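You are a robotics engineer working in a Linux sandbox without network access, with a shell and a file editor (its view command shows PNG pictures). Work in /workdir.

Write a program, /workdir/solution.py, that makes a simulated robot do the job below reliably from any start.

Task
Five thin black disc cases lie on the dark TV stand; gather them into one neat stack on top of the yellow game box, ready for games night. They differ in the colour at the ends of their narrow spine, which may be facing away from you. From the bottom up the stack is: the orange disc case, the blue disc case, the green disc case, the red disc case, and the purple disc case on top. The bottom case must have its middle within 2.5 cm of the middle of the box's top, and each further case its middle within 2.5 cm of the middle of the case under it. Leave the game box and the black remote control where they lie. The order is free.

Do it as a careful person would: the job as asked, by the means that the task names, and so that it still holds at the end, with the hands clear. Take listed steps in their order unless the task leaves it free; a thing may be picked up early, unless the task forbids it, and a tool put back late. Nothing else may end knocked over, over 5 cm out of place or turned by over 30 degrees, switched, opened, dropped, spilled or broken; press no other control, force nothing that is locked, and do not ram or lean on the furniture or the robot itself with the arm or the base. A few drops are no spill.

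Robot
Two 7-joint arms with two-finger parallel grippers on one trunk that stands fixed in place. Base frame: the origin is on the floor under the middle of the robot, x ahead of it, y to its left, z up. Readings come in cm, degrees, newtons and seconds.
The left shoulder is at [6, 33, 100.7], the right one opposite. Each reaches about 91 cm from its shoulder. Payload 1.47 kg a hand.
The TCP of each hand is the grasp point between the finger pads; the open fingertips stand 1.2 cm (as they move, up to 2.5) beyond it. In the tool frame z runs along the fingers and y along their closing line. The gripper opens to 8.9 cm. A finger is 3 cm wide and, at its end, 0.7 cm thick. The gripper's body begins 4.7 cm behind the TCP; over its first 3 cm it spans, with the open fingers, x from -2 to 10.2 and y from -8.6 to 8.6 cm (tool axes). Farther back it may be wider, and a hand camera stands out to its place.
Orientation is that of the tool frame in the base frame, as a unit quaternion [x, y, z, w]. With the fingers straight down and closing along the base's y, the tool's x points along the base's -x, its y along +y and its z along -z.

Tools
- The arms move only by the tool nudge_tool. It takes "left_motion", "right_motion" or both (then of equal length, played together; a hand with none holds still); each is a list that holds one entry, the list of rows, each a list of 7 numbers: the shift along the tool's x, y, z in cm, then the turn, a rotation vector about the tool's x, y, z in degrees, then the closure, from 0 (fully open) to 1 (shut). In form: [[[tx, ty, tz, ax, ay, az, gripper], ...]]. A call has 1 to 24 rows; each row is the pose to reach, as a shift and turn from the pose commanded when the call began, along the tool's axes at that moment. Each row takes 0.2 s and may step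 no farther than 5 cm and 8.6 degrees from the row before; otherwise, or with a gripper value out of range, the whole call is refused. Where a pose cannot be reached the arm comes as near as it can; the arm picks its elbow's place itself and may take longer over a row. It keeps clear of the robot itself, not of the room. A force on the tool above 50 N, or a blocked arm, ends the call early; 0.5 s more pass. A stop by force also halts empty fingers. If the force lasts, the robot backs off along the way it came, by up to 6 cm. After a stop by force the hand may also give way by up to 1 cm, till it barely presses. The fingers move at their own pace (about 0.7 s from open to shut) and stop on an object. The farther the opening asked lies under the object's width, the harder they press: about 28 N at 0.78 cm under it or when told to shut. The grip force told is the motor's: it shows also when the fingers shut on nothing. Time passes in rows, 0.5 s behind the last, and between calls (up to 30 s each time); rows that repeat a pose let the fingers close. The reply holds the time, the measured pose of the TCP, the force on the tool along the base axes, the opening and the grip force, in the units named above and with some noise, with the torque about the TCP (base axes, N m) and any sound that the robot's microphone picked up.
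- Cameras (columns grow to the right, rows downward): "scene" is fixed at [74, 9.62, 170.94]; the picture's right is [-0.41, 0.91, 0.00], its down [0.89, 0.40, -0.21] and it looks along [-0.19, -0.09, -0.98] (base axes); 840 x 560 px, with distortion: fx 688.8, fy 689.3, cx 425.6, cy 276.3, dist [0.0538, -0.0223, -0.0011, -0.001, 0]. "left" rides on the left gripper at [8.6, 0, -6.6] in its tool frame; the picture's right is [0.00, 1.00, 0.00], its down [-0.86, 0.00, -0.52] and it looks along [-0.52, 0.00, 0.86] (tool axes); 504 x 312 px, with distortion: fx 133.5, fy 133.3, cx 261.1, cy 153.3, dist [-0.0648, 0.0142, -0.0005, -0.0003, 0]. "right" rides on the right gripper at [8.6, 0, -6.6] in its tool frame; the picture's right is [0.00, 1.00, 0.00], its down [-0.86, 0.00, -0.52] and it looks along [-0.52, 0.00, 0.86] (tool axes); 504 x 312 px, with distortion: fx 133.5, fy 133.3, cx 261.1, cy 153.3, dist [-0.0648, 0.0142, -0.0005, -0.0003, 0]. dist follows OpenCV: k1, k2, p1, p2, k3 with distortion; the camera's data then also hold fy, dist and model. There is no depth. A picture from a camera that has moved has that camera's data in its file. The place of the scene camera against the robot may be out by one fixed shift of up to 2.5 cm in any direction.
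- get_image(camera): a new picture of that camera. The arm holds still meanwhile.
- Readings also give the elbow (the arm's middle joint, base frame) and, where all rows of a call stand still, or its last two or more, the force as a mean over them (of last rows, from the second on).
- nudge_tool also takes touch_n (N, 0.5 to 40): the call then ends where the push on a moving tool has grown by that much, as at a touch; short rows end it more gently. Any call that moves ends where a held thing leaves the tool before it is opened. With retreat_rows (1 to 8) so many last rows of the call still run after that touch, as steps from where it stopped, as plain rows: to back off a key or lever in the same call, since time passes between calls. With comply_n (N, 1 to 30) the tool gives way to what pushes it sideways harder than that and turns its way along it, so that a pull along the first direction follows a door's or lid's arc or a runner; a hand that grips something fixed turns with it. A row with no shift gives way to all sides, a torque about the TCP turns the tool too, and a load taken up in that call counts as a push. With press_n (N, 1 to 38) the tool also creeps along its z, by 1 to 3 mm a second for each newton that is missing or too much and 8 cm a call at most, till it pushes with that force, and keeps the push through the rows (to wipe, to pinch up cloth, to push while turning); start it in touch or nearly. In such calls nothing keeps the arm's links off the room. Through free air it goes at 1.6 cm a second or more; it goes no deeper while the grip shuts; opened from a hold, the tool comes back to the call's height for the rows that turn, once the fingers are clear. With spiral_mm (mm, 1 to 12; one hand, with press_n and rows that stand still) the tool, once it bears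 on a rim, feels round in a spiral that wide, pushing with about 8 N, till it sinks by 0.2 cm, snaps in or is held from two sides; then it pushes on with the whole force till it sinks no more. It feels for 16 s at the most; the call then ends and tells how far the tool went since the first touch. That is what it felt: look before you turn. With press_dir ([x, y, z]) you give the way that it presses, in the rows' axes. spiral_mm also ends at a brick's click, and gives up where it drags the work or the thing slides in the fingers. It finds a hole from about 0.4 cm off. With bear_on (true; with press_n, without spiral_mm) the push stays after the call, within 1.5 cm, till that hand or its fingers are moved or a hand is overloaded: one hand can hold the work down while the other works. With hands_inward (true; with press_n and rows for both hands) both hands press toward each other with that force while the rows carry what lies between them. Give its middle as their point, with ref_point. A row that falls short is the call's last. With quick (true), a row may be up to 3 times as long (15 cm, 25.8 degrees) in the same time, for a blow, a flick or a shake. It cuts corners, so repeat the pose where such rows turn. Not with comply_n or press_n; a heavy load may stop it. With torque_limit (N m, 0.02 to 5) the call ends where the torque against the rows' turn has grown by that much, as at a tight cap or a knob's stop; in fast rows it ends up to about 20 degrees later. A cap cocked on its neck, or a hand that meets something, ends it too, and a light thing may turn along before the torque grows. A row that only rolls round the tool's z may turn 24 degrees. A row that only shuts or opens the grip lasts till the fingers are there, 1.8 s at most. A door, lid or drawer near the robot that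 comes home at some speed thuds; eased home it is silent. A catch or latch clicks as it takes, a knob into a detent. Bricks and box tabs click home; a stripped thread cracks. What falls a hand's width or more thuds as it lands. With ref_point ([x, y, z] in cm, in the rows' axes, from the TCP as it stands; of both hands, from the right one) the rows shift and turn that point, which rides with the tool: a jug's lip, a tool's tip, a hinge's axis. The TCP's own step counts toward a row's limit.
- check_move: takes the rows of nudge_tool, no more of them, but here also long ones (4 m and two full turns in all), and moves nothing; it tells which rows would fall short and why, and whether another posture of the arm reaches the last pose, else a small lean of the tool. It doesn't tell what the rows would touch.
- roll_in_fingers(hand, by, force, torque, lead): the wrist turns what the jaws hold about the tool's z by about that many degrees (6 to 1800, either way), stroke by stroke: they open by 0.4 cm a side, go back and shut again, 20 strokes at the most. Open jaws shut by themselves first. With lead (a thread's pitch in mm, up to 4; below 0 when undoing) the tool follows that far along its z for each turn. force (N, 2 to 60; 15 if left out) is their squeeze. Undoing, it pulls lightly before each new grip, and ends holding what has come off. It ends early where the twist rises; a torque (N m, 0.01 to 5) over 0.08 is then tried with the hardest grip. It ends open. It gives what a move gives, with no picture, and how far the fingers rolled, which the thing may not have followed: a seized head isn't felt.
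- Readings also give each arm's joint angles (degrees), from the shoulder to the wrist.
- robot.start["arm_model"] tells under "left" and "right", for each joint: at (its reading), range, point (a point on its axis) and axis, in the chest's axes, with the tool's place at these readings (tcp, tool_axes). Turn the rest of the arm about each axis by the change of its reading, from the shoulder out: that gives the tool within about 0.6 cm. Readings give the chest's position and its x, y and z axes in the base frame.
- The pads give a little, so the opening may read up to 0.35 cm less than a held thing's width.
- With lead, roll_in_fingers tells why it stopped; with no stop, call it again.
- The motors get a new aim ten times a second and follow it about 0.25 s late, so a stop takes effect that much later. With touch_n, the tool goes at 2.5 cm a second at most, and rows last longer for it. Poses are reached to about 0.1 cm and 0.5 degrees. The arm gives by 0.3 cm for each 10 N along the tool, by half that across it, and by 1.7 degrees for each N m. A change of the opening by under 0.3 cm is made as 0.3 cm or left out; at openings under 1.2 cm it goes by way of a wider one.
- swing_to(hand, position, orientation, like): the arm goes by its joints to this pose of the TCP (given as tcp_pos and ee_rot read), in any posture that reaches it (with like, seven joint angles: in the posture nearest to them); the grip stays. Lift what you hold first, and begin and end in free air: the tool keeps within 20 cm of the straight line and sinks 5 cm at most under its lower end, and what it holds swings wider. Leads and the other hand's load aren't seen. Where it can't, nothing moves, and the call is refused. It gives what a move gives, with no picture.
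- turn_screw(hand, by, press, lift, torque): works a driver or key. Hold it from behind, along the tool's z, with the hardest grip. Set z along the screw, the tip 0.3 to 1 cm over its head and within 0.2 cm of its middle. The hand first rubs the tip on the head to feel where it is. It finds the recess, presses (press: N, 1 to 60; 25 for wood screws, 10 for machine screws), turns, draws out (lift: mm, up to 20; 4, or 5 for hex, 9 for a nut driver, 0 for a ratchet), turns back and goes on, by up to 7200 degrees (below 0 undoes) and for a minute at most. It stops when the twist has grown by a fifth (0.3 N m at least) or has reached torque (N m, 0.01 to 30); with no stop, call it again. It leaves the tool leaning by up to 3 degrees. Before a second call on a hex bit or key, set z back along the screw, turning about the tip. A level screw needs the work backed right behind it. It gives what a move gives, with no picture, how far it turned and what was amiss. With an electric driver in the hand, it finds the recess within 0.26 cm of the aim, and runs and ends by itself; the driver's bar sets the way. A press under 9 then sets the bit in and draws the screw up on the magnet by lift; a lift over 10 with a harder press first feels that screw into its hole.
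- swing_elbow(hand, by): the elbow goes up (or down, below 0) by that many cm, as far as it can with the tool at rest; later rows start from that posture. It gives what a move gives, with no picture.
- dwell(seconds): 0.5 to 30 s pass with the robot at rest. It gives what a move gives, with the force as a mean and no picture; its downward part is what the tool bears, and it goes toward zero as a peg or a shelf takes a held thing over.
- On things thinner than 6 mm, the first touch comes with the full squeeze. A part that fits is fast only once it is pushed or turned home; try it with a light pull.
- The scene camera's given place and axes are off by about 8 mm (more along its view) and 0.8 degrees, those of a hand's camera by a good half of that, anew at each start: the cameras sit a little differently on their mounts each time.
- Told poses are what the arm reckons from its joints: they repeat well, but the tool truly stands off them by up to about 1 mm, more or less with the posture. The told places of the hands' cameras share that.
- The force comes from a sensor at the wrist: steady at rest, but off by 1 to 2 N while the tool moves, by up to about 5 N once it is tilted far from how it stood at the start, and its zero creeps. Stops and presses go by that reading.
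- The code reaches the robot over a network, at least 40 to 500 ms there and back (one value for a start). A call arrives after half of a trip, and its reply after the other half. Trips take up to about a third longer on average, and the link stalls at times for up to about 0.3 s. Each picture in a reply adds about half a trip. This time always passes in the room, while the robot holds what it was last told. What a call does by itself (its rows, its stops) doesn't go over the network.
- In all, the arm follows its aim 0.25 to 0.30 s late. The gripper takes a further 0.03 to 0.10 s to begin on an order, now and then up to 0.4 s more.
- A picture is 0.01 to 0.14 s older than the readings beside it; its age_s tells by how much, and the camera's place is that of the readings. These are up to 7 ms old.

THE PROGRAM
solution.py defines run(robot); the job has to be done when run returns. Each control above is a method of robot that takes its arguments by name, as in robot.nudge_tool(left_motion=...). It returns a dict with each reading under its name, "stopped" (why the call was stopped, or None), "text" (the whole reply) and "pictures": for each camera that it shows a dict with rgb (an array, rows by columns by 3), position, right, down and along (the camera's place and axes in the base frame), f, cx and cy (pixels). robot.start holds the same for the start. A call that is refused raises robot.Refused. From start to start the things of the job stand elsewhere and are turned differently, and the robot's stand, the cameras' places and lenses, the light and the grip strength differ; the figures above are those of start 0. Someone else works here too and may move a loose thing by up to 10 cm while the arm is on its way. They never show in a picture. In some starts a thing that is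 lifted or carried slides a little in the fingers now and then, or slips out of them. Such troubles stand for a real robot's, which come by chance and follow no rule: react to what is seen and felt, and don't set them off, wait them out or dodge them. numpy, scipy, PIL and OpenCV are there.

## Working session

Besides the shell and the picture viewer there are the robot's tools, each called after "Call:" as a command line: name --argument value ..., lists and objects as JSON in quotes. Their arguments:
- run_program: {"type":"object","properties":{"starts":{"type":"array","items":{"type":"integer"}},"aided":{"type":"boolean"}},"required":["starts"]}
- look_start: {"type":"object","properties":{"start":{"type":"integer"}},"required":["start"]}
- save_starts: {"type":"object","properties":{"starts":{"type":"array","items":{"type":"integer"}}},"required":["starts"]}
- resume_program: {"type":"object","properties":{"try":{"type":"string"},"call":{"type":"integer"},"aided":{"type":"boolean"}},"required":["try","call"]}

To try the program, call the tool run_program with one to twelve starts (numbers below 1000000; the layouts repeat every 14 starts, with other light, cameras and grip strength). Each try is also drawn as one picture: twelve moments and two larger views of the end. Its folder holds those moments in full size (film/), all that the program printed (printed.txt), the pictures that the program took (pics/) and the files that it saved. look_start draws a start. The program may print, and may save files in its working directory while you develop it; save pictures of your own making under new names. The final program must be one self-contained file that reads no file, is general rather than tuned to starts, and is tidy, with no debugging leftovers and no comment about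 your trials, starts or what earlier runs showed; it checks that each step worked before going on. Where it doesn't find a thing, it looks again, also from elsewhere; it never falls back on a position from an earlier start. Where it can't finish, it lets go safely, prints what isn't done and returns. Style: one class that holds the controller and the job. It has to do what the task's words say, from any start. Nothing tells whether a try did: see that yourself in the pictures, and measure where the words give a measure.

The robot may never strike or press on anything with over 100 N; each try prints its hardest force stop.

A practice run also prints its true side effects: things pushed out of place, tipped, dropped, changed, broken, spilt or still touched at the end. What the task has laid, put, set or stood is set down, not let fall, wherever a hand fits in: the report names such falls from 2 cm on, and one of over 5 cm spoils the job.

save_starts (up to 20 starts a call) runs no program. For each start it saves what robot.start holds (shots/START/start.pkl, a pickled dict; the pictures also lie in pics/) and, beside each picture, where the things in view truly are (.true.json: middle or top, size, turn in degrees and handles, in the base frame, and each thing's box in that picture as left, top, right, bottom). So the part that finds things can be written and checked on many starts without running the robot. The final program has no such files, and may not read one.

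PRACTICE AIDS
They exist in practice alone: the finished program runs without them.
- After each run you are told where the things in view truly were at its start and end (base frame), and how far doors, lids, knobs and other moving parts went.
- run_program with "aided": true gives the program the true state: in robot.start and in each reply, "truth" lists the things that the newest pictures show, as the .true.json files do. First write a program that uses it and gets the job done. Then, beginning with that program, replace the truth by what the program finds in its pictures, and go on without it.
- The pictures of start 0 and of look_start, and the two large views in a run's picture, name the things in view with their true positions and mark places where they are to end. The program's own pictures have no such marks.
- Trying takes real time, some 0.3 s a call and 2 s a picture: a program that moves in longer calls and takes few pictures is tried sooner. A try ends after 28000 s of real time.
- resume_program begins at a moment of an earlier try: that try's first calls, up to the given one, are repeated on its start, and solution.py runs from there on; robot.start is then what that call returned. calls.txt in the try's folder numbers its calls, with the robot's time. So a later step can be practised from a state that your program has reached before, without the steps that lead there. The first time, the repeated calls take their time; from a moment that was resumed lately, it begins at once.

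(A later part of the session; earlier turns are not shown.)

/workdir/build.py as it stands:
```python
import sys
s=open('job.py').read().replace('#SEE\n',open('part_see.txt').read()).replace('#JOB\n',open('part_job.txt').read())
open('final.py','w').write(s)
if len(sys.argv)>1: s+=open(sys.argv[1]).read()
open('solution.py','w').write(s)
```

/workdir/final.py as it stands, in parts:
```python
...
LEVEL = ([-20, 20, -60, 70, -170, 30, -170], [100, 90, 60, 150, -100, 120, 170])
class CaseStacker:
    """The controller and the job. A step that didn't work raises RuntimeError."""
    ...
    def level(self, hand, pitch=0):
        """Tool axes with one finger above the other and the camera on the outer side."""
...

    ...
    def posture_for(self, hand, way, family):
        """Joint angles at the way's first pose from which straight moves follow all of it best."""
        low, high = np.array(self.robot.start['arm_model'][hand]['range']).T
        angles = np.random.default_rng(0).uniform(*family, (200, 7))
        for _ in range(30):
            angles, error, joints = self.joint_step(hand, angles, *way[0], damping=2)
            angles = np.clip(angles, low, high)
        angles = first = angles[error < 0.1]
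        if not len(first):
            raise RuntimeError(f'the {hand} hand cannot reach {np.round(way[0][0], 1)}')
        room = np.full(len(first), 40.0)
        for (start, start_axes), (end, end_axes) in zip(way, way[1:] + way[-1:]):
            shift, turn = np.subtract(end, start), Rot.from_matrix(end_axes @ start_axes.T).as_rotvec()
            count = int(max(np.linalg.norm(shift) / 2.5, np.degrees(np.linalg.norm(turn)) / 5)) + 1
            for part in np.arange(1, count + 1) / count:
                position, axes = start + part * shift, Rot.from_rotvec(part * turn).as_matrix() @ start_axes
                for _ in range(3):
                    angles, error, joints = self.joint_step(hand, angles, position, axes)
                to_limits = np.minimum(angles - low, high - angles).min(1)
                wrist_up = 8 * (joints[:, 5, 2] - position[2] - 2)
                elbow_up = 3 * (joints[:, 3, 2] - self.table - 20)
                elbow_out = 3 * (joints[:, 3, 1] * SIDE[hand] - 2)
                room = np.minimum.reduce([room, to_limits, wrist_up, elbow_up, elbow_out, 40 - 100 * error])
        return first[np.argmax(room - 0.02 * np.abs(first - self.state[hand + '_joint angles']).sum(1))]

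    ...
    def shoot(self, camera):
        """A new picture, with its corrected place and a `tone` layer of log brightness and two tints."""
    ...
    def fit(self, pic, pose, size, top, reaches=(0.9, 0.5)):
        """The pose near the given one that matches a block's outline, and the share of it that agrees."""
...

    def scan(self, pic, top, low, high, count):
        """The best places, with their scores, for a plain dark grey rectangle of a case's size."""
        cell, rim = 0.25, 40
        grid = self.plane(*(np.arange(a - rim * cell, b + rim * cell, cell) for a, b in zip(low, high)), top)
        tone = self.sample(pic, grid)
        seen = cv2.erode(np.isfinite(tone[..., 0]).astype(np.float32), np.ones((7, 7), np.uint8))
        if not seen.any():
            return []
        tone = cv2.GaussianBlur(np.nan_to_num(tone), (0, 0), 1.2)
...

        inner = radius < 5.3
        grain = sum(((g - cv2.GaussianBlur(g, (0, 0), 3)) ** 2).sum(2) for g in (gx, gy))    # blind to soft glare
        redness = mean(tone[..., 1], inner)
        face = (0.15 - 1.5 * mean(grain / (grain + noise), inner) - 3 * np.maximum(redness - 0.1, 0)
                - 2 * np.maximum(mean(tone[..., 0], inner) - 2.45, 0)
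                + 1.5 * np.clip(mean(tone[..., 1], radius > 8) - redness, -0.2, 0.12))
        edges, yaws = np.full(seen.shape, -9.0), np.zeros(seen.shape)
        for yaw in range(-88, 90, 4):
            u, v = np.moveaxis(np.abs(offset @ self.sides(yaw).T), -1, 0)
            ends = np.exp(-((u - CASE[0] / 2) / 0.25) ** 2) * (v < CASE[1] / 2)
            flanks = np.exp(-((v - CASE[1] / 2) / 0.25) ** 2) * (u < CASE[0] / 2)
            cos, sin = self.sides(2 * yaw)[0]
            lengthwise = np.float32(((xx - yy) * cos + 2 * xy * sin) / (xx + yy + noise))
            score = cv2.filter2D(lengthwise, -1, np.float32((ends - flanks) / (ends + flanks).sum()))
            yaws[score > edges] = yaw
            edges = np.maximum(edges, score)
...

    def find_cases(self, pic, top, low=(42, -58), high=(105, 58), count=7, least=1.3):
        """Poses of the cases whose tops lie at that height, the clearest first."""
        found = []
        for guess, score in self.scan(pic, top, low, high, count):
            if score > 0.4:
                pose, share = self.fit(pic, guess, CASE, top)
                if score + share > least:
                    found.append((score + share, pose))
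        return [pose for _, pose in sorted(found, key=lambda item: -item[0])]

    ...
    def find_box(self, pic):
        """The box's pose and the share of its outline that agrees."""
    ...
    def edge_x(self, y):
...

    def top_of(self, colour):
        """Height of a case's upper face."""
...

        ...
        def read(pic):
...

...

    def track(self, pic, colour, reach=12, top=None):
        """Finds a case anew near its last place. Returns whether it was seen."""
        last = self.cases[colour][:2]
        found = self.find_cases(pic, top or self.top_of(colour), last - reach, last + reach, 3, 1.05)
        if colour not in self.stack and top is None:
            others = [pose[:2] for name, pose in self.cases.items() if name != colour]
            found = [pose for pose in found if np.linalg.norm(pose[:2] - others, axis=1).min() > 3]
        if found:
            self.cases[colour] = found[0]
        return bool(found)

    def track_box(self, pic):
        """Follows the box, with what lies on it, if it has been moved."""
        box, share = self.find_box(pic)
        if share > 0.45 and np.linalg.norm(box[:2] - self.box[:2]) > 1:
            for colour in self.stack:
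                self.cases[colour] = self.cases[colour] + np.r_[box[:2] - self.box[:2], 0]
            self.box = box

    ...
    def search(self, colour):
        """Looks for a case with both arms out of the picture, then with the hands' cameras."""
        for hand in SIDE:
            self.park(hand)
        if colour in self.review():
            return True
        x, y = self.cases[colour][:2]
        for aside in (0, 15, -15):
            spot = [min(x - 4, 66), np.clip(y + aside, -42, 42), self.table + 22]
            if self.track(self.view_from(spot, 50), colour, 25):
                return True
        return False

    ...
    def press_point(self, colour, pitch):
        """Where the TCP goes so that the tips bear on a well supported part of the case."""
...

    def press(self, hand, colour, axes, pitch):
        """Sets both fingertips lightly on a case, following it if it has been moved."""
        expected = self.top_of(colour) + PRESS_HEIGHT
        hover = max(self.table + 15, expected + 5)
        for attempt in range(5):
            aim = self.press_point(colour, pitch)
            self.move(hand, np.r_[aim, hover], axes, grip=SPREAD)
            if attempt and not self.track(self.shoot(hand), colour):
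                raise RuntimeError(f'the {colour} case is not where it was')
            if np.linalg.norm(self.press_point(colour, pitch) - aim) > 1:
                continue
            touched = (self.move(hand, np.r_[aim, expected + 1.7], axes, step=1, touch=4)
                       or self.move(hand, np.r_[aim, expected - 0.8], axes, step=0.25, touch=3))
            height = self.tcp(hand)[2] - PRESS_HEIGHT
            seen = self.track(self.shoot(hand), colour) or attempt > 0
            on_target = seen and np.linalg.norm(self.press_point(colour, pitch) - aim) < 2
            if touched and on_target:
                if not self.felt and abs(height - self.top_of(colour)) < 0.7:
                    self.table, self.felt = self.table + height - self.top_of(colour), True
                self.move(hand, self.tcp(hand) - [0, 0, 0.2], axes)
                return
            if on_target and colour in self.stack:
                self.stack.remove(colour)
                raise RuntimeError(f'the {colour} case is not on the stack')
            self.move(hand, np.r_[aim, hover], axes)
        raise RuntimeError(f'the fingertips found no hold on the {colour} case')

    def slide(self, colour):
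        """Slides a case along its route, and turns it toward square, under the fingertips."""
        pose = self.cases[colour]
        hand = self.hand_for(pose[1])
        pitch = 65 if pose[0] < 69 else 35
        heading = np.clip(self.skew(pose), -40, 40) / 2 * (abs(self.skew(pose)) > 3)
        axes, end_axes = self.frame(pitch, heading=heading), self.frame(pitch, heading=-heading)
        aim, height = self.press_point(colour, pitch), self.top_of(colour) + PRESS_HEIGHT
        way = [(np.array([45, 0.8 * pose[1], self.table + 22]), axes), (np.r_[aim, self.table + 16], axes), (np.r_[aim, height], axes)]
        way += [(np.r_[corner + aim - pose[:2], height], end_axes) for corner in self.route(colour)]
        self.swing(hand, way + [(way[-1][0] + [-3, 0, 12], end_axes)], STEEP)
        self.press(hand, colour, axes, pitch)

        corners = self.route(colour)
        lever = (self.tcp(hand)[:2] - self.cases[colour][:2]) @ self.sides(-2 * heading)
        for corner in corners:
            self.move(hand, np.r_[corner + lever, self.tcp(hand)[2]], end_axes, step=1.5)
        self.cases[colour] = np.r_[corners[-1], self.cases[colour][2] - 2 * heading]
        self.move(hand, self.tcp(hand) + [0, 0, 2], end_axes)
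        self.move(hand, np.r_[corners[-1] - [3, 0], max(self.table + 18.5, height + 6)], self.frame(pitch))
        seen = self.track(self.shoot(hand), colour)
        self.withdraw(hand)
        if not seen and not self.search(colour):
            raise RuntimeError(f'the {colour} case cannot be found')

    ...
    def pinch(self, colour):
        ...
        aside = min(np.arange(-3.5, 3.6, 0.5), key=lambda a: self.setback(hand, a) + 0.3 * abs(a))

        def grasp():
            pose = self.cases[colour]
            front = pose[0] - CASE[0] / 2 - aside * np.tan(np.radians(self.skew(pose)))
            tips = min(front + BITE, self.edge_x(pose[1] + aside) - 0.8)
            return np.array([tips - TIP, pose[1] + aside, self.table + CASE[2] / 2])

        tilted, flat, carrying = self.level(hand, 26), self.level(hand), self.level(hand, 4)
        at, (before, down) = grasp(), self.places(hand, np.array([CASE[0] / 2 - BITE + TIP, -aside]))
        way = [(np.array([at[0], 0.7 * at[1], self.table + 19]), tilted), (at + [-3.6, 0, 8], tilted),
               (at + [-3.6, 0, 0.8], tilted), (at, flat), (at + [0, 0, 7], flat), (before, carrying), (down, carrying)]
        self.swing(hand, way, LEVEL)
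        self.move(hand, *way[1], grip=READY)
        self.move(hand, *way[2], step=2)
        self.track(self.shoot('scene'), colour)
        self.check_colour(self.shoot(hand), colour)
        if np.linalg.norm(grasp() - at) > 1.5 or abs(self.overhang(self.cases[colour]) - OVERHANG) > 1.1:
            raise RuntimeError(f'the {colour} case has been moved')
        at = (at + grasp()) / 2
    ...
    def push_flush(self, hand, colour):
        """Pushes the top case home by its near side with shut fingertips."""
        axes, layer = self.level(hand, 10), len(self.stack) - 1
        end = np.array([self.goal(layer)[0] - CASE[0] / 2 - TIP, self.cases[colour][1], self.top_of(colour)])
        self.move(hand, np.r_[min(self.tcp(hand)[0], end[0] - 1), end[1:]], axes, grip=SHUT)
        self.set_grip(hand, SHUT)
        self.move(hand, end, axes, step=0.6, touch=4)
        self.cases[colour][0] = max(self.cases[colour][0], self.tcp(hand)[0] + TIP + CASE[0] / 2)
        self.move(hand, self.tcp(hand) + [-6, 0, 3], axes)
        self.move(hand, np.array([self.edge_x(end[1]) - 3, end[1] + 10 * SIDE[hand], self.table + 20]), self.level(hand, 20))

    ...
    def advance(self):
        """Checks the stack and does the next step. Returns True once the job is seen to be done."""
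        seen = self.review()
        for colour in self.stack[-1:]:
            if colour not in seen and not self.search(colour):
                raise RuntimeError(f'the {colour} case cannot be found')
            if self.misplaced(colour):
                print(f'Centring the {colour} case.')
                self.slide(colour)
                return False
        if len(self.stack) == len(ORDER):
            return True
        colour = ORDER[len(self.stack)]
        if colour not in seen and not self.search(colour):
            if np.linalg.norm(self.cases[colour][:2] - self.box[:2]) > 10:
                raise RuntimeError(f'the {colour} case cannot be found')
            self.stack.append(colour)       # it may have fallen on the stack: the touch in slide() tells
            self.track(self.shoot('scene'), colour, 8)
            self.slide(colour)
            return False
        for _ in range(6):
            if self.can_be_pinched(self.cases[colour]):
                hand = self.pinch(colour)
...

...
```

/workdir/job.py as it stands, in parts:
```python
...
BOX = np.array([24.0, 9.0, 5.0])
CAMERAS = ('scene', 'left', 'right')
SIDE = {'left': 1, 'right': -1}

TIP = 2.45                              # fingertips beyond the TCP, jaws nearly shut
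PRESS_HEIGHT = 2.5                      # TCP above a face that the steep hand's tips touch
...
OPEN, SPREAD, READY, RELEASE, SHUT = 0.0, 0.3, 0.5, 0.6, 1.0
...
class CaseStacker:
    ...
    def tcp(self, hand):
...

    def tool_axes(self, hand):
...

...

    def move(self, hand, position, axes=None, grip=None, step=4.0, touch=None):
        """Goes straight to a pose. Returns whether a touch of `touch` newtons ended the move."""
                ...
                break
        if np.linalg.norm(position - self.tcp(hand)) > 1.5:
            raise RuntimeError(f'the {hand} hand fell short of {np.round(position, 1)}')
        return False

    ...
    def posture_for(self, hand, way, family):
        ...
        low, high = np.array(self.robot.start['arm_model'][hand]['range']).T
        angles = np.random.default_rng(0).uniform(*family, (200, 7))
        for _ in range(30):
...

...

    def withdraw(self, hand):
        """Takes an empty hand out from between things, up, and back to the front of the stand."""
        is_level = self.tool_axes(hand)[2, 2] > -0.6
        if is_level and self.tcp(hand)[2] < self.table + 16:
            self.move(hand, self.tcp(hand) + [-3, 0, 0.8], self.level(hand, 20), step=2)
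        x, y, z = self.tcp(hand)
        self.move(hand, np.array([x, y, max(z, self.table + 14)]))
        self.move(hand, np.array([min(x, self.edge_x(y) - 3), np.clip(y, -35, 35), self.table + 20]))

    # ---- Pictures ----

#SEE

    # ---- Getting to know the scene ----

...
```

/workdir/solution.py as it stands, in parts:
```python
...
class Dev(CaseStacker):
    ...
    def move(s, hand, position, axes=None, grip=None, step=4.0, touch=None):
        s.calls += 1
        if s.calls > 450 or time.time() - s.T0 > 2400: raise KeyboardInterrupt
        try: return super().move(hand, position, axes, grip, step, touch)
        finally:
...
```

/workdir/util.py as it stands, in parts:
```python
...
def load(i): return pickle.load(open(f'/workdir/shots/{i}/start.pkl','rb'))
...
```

```bash
cd /workdir && grep -n -m1 -B24 -A24 "Centring" runs/009_start30/log.txt | grep -v "find " | cut -c1-150; echo; grep -n -m1 -B22 -A16 "Centring the red" runs/009_start30/log.txt | grep -v "find " | cut -c1-150; echo; grep -m1 -B4 "Setback" runs/009_start32/log.txt | cut -c1-150;  grep -B4 "Setback: the right" runs/009_start37/log.txt | head -14| cut -c1-150
```

```text
64-    votes [1.4  0.06 0.   0.06 0.  ]
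65-  99 l [46.61  5.4  68.32] e0.05 [0.5, 0.2, 0.0] gap 4.48  
66-  101 l [46.61  5.43 68.3 ] e0.04 [0.4, 0.1, -0.2] gap 1.4  
67-  103 l [46.67  5.48 75.24] e0.09 [0.4, 0.2, -1.2] gap 1.4  
68-  104 l [54.11  6.9  75.83] e0.06 [0.3, -0.2, -1.0] gap 1.4  
69-    box (array([75.67,  3.44, 67.6 ]), np.float64(0.9166666666666666))
71-    TRACK orange True [60.22  3.36 -1.02] true [60.3  3.3 75.4] err [-0.08  0.06]
72-  108 l [68.31  7.01 75.77] e0.05 [0.4, 0.0, -0.8] gap 1.4  
74-    TRACK orange True [74.19  3.43 -2.17] true [74.5  3.4 75.4] err [-0.31  0.03]
75-  111 l [68.35  6.94 74.3 ] e0.08 [0.3, 0.2, -0.8] gap 1.4  
76-  113 l [68.35  6.94 74.31] e0.01 [0.1, 0.1, -0.1] gap 3.52  
77-  115 l [63.68  6.97 74.36] e0.07 [0.5, 0.2, -0.2] gap 3.52  
78-  116 l [63.59  3.35 73.97] e0.10 [0.0, 0.0, -0.1] gap 0.0  
79-  118 l [63.59  3.36 73.97] e0.01 [0.0, -0.1, -0.1] gap 0.0  
80-  120 l [66.16  3.44 73.93] e0.10 [0.2, 0.1, -0.2] gap 0.0  
81-  121 l [60.11  3.47 76.9 ] e0.07 [0.2, 0.3, -0.1] gap 0.0  
82-  123 l [47.05 13.35 87.54] e0.07 [0.6, -0.2, -0.3] gap 0.0  
83-The orange case is on the stack.
84-    box (array([73.88,  4.18, 67.56]), np.float64(0.4722222222222222))
87-    TRACK orange True [75.82  3.49 -1.03] true [75.7  3.5 73.3] err [ 0.12 -0.01]
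88:Centring the orange case.
89-  swing left [44.95  2.78 89.57] [36.1, 0.3, 12.5, 141.5, -96.8, 38.3, 131.7]
90-  134 l [74.41  3.83 82.6 ] e0.06 [-0.1, -0.4, 0.1] gap 6.2  
91-  137 l [74.32  3.84 78.17] e0.04 [0.0, -0.1, 0.0] gap 6.2  
92-  139 l [74.37  3.84 76.39] e0.70 [0.2, -0.2, 0.2] gap 6.2 stopped in row 9 (left hand): the force on the tool changed  
94-    TRACK orange True [81.    3.35 -0.85] true [75.8  3.4 73.3] err [ 5.2  -0.05]
95-  142 l [74.34  3.81 82.59] e0.03 [-0.1, -0.3, -0.2] gap 6.2  
96-  143 l [76.83  3.7  82.56] e0.13 [-0.1, -0.3, -0.1] gap 6.2  
98-    TRACK orange True [76.7   3.96 86.52] true [75.8  3.4 73.3] err [0.9  0.56]
99-  145 l [74.93  4.19 82.63] e0.19 [0.1, -0.1, -0.1] gap 6.2  
101-    TRACK orange True [75.81  3.53 -0.88] true [75.8  3.4 73.3] err [0.01 0.13]
102-  148 l [74.79  4.06 78.14] e0.05 [0.1, 0.0, -0.1] gap 6.2  
103-  152 l [74.83  3.98 76.36] e0.68 [0.4, -0.4, 1.2] gap 6.2 stopped in row 10 (left hand): the force on the tool changed  
105-    TRACK orange True [77.47  3.43 -0.4 ] true [75.8  3.4 73.3] err [1.67 0.03]
106-  154 l [74.8   4.05 76.35] e0.20 [-1.2, 0.0, 4.4] gap 6.24  
107-  155 l [71.25  4.86 76.35] e0.08 [1.2, -0.3, 3.6] gap 6.24  
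108-  157 l [71.15  4.83 78.1 ] e0.27 [0.3, -0.2, 0.0] gap 6.2  
109-  158 l [70.93  4.16 86.14] e0.07 [0.2, -0.1, -0.3] gap 6.2  
111-    TRACK orange True [72.24  4.58 -1.05] true [72.2  4.3 73.3] err [0.04 0.28]
112-  160 l [70.94  4.15 86.13] e0.02 [0.2, -0.2, -0.4] gap 6.2  

313-  449 r [53.52  3.49 79.91] e0.13 [-1.8, 1.5, -3.8] gap 1.4  
314-    box (array([75.66,  3.44, 67.66]), np.float64(0.6944444444444444))
316-    TRACK green True [75.68  3.62 -0.38] true [75.7  3.5 76.1] err [-0.02  0.12]
318-    TRACK red True [59.97  3.37  0.08] true [60.2  3.4 79.4] err [-0.23 -0.03]
319-  452 r [65.36  3.61 80.05] e0.13 [-2.1, 1.5, -3.7] gap 1.4  
321-    TRACK red True [71.66  3.42 -0.23] true [72.   3.4 79.5] err [-0.34  0.02]
322-  455 r [65.44  3.52 78.42] e0.05 [-1.7, 1.8, -3.5] gap 1.4  
323-  457 r [65.44  3.53 78.43] e0.01 [-1.9, 1.8, -2.9] gap 3.52  
324-  459 r [60.72  3.52 78.41] e0.03 [-1.7, 1.4, -3.3] gap 3.52  
325-  461 r [60.75  3.41 78.18] e0.03 [-1.7, 1.8, -2.6] gap 0.0  
326-  463 r [60.77  3.28 78.11] e0.15 [-1.7, 1.9, -3.1] gap 0.0  
327-  466 r [66.16  3.45 78.2 ] e0.07 [-1.7, 1.9, -3.0] gap 0.0  
328-  468 r [60.11  3.41 81.22] e0.07 [-1.5, 1.8, -2.8] gap 0.0  
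329-  470 r [47.1  -6.46 87.67] e0.16 [-1.2, 1.8, -2.5] gap 0.0  
330-The red case is on the stack.
331-    box (array([74.07,  4.11, 67.21]), np.float64(0.5))
334-    TRACK red True [75.81  3.46 -0.88] true [75.8  3.4 77.5] err [0.01 0.06]
335:Centring the red case.
336-  swing right [ 38.99 -39.95  92.62] [67.6, -43.4, -55.1, 144.9, 123.1, -49.5, -132.4]
337-  swing left [45.    2.77 89.59] [3.0, 0.5, 45.6, 141.4, -96.7, 38.4, 131.4]
338-  484 l [74.43  3.79 85.68] e0.02 [0.4, 0.0, -0.1] gap 6.2  
339-  486 l [74.48  3.8  82.45] e0.07 [0.4, -0.1, -0.2] gap 6.2  
340-  489 l [74.42  3.7  80.57] e0.69 [0.5, -0.1, 0.5] gap 6.2 stopped in row 11 (left hand): the force on the tool changed  
342-    TRACK red True [ 76.32   2.39 -91.46] true [75.8  3.3 77.5] err [ 0.52 -0.91]
343-  491 l [74.44  3.7  80.55] e0.18 [0.1, 0.3, 2.8] gap 6.24  
344-  493 l [72.17  5.38 80.55] e0.04 [1.0, -0.6, 3.3] gap 6.24  
345-  494 l [72.15  5.48 82.43] e0.16 [0.7, 0.0, -0.1] gap 6.2  
346-  496 l [71.03  4.05 86.54] e0.17 [0.7, -0.4, -0.4] gap 6.2  
348-    TRACK red True [73.63  4.94  0.13] true [73.5  5.1 77.5] err [ 0.13 -0.16]
349-  498 l [71.04  4.11 86.65] e0.13 [0.3, -0.3, -0.2] gap 6.2  
350-  501 l [47.23  3.93 87.64] e0.20 [0.5, 0.0, -0.2] gap 6.2  
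351-    box (array([75.64,  3.45, 67.53]), np.float64(0.7777777777777778))

  284 l [50.13 38.84 86.07] e0.04 [-0.2, 0.2, -0.4] gap 6.21  
  285 l [47.18 35.   87.61] e0.08 [-0.1, 0.5, -0.2] gap 6.21  
  swing left [46.98 27.03 86.63] [125.7, 34.1, -101.4, 160.6, -175.0, 29.7, -55.2]
  290 l [45.63 31.46 82.62] e9.84 [-0.1, 0.5, -0.4] gap 4.4  
Setback: the left hand fell short of [43.4 38.6 76.3].
  389 r [ 50.17 -40.59  86.09] e0.03 [0.3, -0.4, 0.0] gap 6.19  
  390 r [ 47.16 -35.02  87.51] e0.12 [0.2, -0.1, -0.3] gap 6.19  
  swing right [ 46.76 -28.13  86.55] [58.0, -19.8, -53.6, 164.9, -160.7, 40.7, -116.6]
  399 r [ 45.52 -32.3   82.98] e10.60 [-0.2, -0.8, 0.1] gap 4.41  
Setback: the right hand fell short of [ 43.2 -40.2  76.3].
  400 r [ 45.56 -32.34  82.99] e0.06 [0.2, -0.5, 0.2] gap 4.41  
  401 r [ 45.24 -32.21  83.28] e2.73 [0.3, -0.4, 0.1] gap 4.41  
Setback: the right hand fell short of [ 42.6 -32.3  83.8].
  402 r [ 45.26 -32.24  83.28] e0.04 [0.2, -0.4, -0.1] gap 4.41  
  404 r [ 44.95 -32.15  83.41] e2.77 [0.2, -0.4, 0.1] gap 4.41  
Setback: the right hand fell short of [ 42.3 -32.2  84.1].
  405 r [ 44.95 -32.17  83.41] e0.02 [0.3, -0.7, 0.0] gap 4.41  
  406 r [ 44.65 -32.11  83.52] e2.79 [0.4, -0.6, 0.1] gap 4.41  
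Setback: the right hand fell short of [ 42.  -32.2  84.2].
```

```bash
cd /workdir && cat > t4.py <<'E'
from util import *; import re
src=open('final.py').read().replace("return first[np.argmax(room - 0.02 * np.abs(first - self.state[hand + '_joint angles']).sum(1))]","return room.max(), (room>room.max()-3).sum()")
exec(src)
class R: start=load(0)
S=CaseStacker(R()); S.table=67.6; A=np.array
def way(h,edge,y,bx,by,k,sx,sy,sz,sp,back,mp,lp):
    at=A([edge-4.2+3.2-2.45,y,68.3]); L=lambda p:S.level(h,p); top=72.6+1.4*k
    x=bx-3.9-6.35
    return [(A([at[0]+sx,sy*y,67.6+sz]),L(sp)),(at+[-back,0,7],L(mp)),(at+[-back,0,.8],L(lp)),(at,L(0)),(at+[0,0,7],L(0)),(A([min(x-12,edge+4),by,top+3.2]),L(4)),(A([x,by,top+1.65]),L(4))]
for P in [(0,.7,19,26,3.6,26,26),(0,.7,15.4,20,3,20,20),(4,.8,18,10,3,15,20),(4,.8,18,5,3,12,20),(6,.8,18,10,3.3,14,23),(4,.6,18,10,3.3,14,23),(4,1,18,10,3.3,14,23)]:
    o=[]
    for h,edge,y,bx,by,k in [('left',50,43.7,75,11,4),('left',50,38.7,81,6,4),('left',50,33.7,75,-1,4),('left',50,20.7,81,6,1),('right',50,-40.3,75,0,3),('right',50,-35.3,82,6,3),('right',50,-30.3,82,11,3),('right',50,-17,82,6,2),('right',55,-35.3,87.5,6,3),('left',55,1.7,87.5,3,0)]:
        o.append('%5.1f/%3d'%S.posture_for(h,way(h,edge,y,bx,by,k,*P),LEVEL))
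    print(P,' '.join(o),flush=True)
E
timeout 550 python3 t4.py
```

```text
(0, 0.7, 19, 26, 3.6, 26, 26) -23.7/ 17  -8.1/  9   5.9/ 10  19.8/ 62 -13.9/ 13   2.8/  5  12.1/ 23  23.2/ 56  -1.9/ 22  30.2/ 15
(0, 0.7, 15.4, 20, 3, 20, 20)   6.3/  8  11.3/  5  13.6/ 23  20.0/ 70   9.3/  6  13.7/  8  14.7/ 43  23.6/ 58   9.2/ 11  30.2/ 15
(4, 0.8, 18, 10, 3, 15, 20)  10.2/  3  13.6/  6  14.4/ 30  20.6/ 68  12.1/  6  14.5/ 17  15.2/ 62  24.1/ 61  12.8/ 15  30.2/ 15
(4, 0.8, 18, 5, 3, 12, 20)  15.1/  5  14.7/ 18  15.1/ 44  21.2/ 71  14.7/ 16  14.8/ 39  15.9/ 63  24.6/ 65  16.8/ 14  30.3/ 15
(6, 0.8, 18, 10, 3.3, 14, 23)   9.4/  3  12.2/  7  14.4/ 27  20.5/ 68  11.3/  6  14.4/ 14  15.0/ 58  23.9/ 64  11.7/ 19  30.3/ 15
(4, 0.6, 18, 10, 3.3, 14, 23)  13.6/  2  14.1/ 10  14.5/ 37  20.5/ 69  14.1/  7  14.2/ 30  15.0/ 55  23.9/ 64  14.3/  8  30.2/ 15
(4, 1, 18, 10, 3.3, 14, 23)   8.8/  7   8.6/  6  10.9/ 10  19.9/ 70   8.7/  5  10.5/  5  13.1/ 13  23.4/ 64   7.8/  7  30.1/ 15
```

```bash
cd /workdir && python3 - <<'E'
def edit(fn,pairs):
    s=open(fn).read()
    for a,b in pairs:
        assert s.count(a)==1,(s.count(a),a)
        s=s.replace(a,b)
    open(fn,'w').write(s)
edit('part_see.txt',[
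("def scan(self, pic, top, low, high, count):","def scan(self, pic, top, low, high, count, turns):"),
("for yaw in range(-88, 90, 4):","for yaw in turns:"),
("count=7, least=1.3):","count=7, least=1.3, turns=ANY_TURN):"),
("self.scan(pic, top, low, high, count):","self.scan(pic, top, low, high, count, turns):"),
])
s=open('part_job.txt').read()
a=s.index("    def press(self"); b=s.index("    def slide(self")
s=s[:a]+'''    def press(self, hand, colour, axes, pitch):
        """Sets both fingertips lightly on a case, following it if it has been moved."""
        expected = self.top_of(colour) + PRESS_HEIGHT
        hover = max(self.table + 15, expected + 7)
        for _ in range(5):
            aim = self.press_point(colour, pitch)
            self.move(hand, np.r_[aim, hover], axes, grip=SPREAD)
            touched = self.move(hand, np.r_[aim, expected + 4], axes, step=1, touch=4)
            if not touched and not self.track(self.shoot(hand), colour):
                self.move(hand, np.r_[aim, hover + 3], axes)
                if not self.track(self.shoot(hand), colour, 15, ANY_TURN):
                    raise RuntimeError(f'the {colour} case is not where it was')
            if np.linalg.norm(self.press_point(colour, pitch) - aim) < 1:
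                if touched or self.move(hand, np.r_[aim, expected - 0.8], axes, step=0.3, touch=3):
                    higher = self.tcp(hand)[2] - expected
                    if not self.felt and abs(higher) < 0.75:
                        self.table, self.felt = self.table + higher, True
                    self.move(hand, self.tcp(hand) - [0, 0, 0.2], axes)
                    return
                if colour in self.stack:
                    self.stack.remove(colour)
                    raise RuntimeError(f'the {colour} case is not on the stack')
            self.move(hand, np.r_[aim, hover], axes)
        raise RuntimeError(f'the fingertips found no hold on the {colour} case')

'''+s[b:]
open('part_job.txt','w').write(s)
edit('part_job.txt',[
("def track(self, pic, colour, reach=12, top=None):","def track(self, pic, colour, reach=12, turns=SMALL_TURN, top=None):"),
("""        last = self.cases[colour][:2]
        found = self.find_cases(pic, top or self.top_of(colour), last - reach, last + reach, 3, 1.05)""",
"""        last, yaw = self.cases[colour][:2], self.cases[colour][2]
        found = self.find_cases(pic, top or self.top_of(colour), last - reach, last + reach, 3, 1.1, yaw + turns)"""),
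("colour, 25):","colour, 25, ANY_TURN):"),
("self.track(self.shoot('scene'), colour, 8)\n","self.track(self.shoot('scene'), colour, 8, ANY_TURN)\n"),
("seen = self.track(self.shoot(hand), colour)\n        self.withdraw","seen = self.track(self.shoot(hand), colour, turns=ANY_TURN if heading else SMALL_TURN)\n        self.withdraw"),
("""        box, share = self.find_box(pic)
        if share > 0.45 and np.linalg.norm(box[:2] - self.box[:2]) > 1:
""","""        box, share = self.find_box(pic)
        in_place = self.fit(pic, self.box, BOX, self.table + BOX[2], (0.5,))[1]
        if share > in_place + 0.2 and np.linalg.norm(box[:2] - self.box[:2]) > 1:
"""),
("tilted, flat, carrying = self.level(hand, 26), self.level(hand), self.level(hand, 4)","flat, carrying = self.level(hand), self.level(hand, 4)"),
("""        way = [(np.array([at[0], 0.7 * at[1], self.table + 19]), tilted), (at + [-3.6, 0, 8], tilted),
               (at + [-3.6, 0, 0.8], tilted), (at, flat), (at + [0, 0, 7], flat), (before, carrying), (down, carrying)]""",
"""        way = [(np.array([at[0] + 4, 0.7 * at[1], self.table + 18]), self.level(hand, 5)),
               (at + [-3.5, 0, 7], self.level(hand, 12)), (at + [-3.5, 0, 0.8], self.level(hand, 24)),
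               (at, flat), (at + [0, 0, 7], flat), (before, carrying), (down, carrying)]"""),
("self.table + 20]), self.level(hand, 20))","self.table + 18]), axes)"),
])
s=open('job.py').read()
a=s.index("    def withdraw"); b=s.index("    # ---- Pictures")
s=s[:a]+'''    def withdraw(self, hand):
        """Takes an empty hand out from between things, up, and back to the front of the stand."""
        is_level = abs(self.tool_axes(hand)[2, 1]) > 0.7
        if is_level and self.tcp(hand)[2] < self.table + 5:
            back = min(3, self.tcp(hand)[0] - self.edge_x(self.tcp(hand)[1]) + 7)
            self.move(hand, self.tcp(hand) + [-back, 0, 0.8], self.level(hand, 24), step=2, exact=False)
        elif is_level and self.tcp(hand)[0] > self.edge_x(self.tcp(hand)[1]) + 5:
            self.move(hand, self.tcp(hand) - [5, 0, 0], step=2, exact=False)
        axes = self.level(hand, 10) if is_level else None
        x, y, z = self.tcp(hand)
        self.move(hand, np.array([x, y, max(z, self.table + 14)]), axes, exact=False)
        self.move(hand, np.array([min(x, self.edge_x(y) - 2), np.clip(y, -35, 35), self.table + 19]), exact=False)

'''+s[b:]
open('job.py','w').write(s)
edit('job.py',[
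("step=4.0, touch=None):","step=4.0, touch=None, exact=True):"),
("        if np.linalg.norm(position - self.tcp(hand)) > 1.5:\n            raise RuntimeError(f'the {hand} hand fell","        if exact and np.linalg.norm(position - self.tcp(hand)) > 1.5:\n            raise RuntimeError(f'the {hand} hand fell"),
("(200, 7)","(300, 7)"),
("SIDE = {'left': 1, 'right': -1}\n","SIDE = {'left': 1, 'right': -1}\nANY_TURN, SMALL_TURN = np.arange(-88, 90, 4), np.arange(-32, 33, 4)\n"),
])
edit('dev.txt',[("step=4.0, touch=None):","step=4.0, touch=None, exact=True):"),("grip, step, touch)","grip, step, touch, exact)"),("s.calls > 450","s.calls > 300")])
E
python3 build.py dev.txt && python3 -c "import solution"
```

```text
(no output)
```

Call:
run_program --starts '[28,30,32,37]' --aided true

```text
start 28: the program ran to its end; ended at 404 s after 195 calls; force stops 0; side effects: none; picture: runs/010_start28/film.png
truly, at the start (base frame, cm): disc case middle [63.0, 1.7, 68.3], turned 90.0 degrees; board game box middle [84.0, 3.5, 70.1], turned 117.0 degrees; disc case middle [63.0, 20.7, 68.3], turned 90.0 degrees; disc case middle [63.0, -17.3, 68.3], turned 90.0 degrees; disc case middle [63.0, -35.3, 68.3], turned -90.0 degrees; disc case middle [63.0, 38.7, 68.3], turned 90.0 degrees
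truly, at the end (base frame, cm): disc case middle [84.2, 3.6, 73.3], turned -146.0 degrees; board game box middle [84.0, 3.5, 70.1], turned 117.0 degrees; disc case middle [84.2, 3.8, 74.7], turned -157.0 degrees; disc case middle [84.1, 3.6, 76.1], turned 163.0 degrees; disc case middle [84.2, 3.5, 77.5], turned -161.0 degrees; disc case middle [84.0, 3.8, 78.9], turned -160.0 degrees
truly, parts that move: router front aerial turns from 0 (shut) to 75 (open) degrees: 0 at the start, 0 to 0 on the way, 0 at the end; power strip switch slides from 0 (shut) to 12 (open) mm: 12 at the start, 12 to 12 on the way, 12 at the end; backup battery power button slides from 0 (shut) to 3 (open) mm: -0 at the start, -0 to -0 on the way, -0 at the end; backup battery test button slides from 0 (shut) to 3 (open) mm: -0 at the start, -0 to -0 on the way, -0 at the end
Done: all five cases are stacked on the box.

start 30: the program ran to its end; ended at 385 s after 188 calls; force stops 0; side effects: none; picture: runs/010_start30/film.png
truly, at the start (base frame, cm): disc case middle [58.0, 1.7, 68.3], turned 90.0 degrees; board game box middle [75.6, 3.4, 70.1], turned 68.0 degrees; disc case middle [58.0, 20.7, 68.3], turned 90.0 degrees; disc case middle [58.0, -17.3, 68.3], turned 90.0 degrees; disc case middle [58.0, -35.3, 68.3], turned -90.0 degrees; disc case middle [58.0, 38.7, 68.3], turned 90.0 degrees; remote control middle [82.0, -25.0, 68.5], turned -90.0 degrees
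truly, at the end (base frame, cm): disc case middle [75.7, 3.5, 73.3], turned 138.0 degrees; board game box middle [75.6, 3.4, 70.1], turned 68.0 degrees; disc case middle [75.9, 3.4, 74.7], turned -132.0 degrees; disc case middle [75.8, 3.4, 76.1], turned -130.0 degrees; disc case middle [75.7, 3.4, 77.5], turned -129.0 degrees; disc case middle [75.6, 3.6, 78.9], turned -129.0 degrees
truly, parts that move: router front aerial turns from 0 (shut) to 75 (open) degrees: 0 at the start, 0 to 0 on the way, 0 at the end; backup battery power button slides from 0 (shut) to 3 (open) mm: -0 at the start, -0 to -0 on the way, -0 at the end; backup battery test button slides from 0 (shut) to 3 (open) mm: -0 at the start, -0 to -0 on the way, -0 at the end
Done: all five cases are stacked on the box.

start 32: the program ran to its end; ended at 305 s after 187 calls; force stops 0; side effects: none; picture: runs/010_start32/film.png
truly, at the start (base frame, cm): disc case middle [58.0, 1.7, 68.3], turned 90.0 degrees; board game box middle [81.3, 6.2, 70.1], turned -132.0 degrees; disc case middle [58.0, 20.7, 68.3], turned 90.0 degrees; disc case middle [58.0, -17.3, 68.3], turned 90.0 degrees; disc case middle [58.0, -35.3, 68.3], turned -90.0 degrees; disc case middle [58.0, 38.7, 68.3], turned 90.0 degrees; remote control middle [82.0, -25.0, 68.5], turned -90.0 degrees
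truly, at the end (base frame, cm): disc case middle [81.5, 6.1, 73.3], turned -66.0 degrees; board game box middle [81.4, 6.2, 70.1], turned -132.0 degrees; disc case middle [81.4, 6.1, 74.7], turned -67.0 degrees; disc case middle [81.5, 6.3, 76.1], turned -69.0 degrees; disc case middle [81.6, 6.4, 77.5], turned -69.0 degrees; disc case middle [81.4, 6.1, 78.9], turned -69.0 degrees
truly, parts that move: router front aerial turns from 0 (shut) to 75 (open) degrees: 0 at the start, 0 to 0 on the way, 0 at the end; backup battery power button slides from 0 (shut) to 3 (open) mm: -0 at the start, -0 to -0 on the way, -0 at the end; backup battery test button slides from 0 (shut) to 3 (open) mm: -0 at the start, -0 to -0 on the way, -0 at the end
Done: all five cases are stacked on the box.

start 37: the program ran to its end; ended at 392 s after 188 calls; force stops 0; side effects: none; picture: runs/010_start37/film.png
truly, at the start (base frame, cm): disc case middle [58.0, -3.3, 68.3], turned 90.0 degrees; board game box middle [79.6, 1.1, 70.1], turned -76.0 degrees; disc case middle [58.0, 15.7, 68.3], turned 90.0 degrees; disc case middle [58.0, -22.3, 68.3], turned 90.0 degrees; disc case middle [58.0, -40.3, 68.3], turned -90.0 degrees; disc case middle [58.0, 33.7, 68.3], turned 90.0 degrees; remote control middle [82.0, -30.0, 68.5], turned -90.0 degrees
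truly, at the end (base frame, cm): disc case middle [79.6, 1.0, 73.3], turned -126.0 degrees; board game box middle [79.6, 1.1, 70.1], turned -76.0 degrees; disc case middle [79.8, 1.2, 74.7], turned -105.0 degrees; disc case middle [79.7, 1.2, 76.1], turned -48.0 degrees; disc case middle [79.6, 1.1, 77.5], turned -26.0 degrees; disc case middle [79.6, 1.1, 78.9], turned -26.0 degrees
truly, parts that move: router front aerial turns from 0 (shut) to 75 (open) degrees: 0 at the start, 0 to 0 on the way, 0 at the end; router power button slides from 0 (shut) to 3 (open) mm: -0 at the start, -0 to -0 on the way, -0 at the end; router pairing button slides from 0 (shut) to 3 (open) mm: -0 at the start, -0 to -0 on the way, -0 at the end; backup battery power button slides from 0 (shut) to 3 (open) mm: -0 at the start, -0 to -0 on the way, -0 at the end; backup battery test button slides from 0 (shut) to 3 (open) mm: -0 at the start, -0 to -0 on the way, -0 at the end
Done: all five cases are stacked on the box.
```

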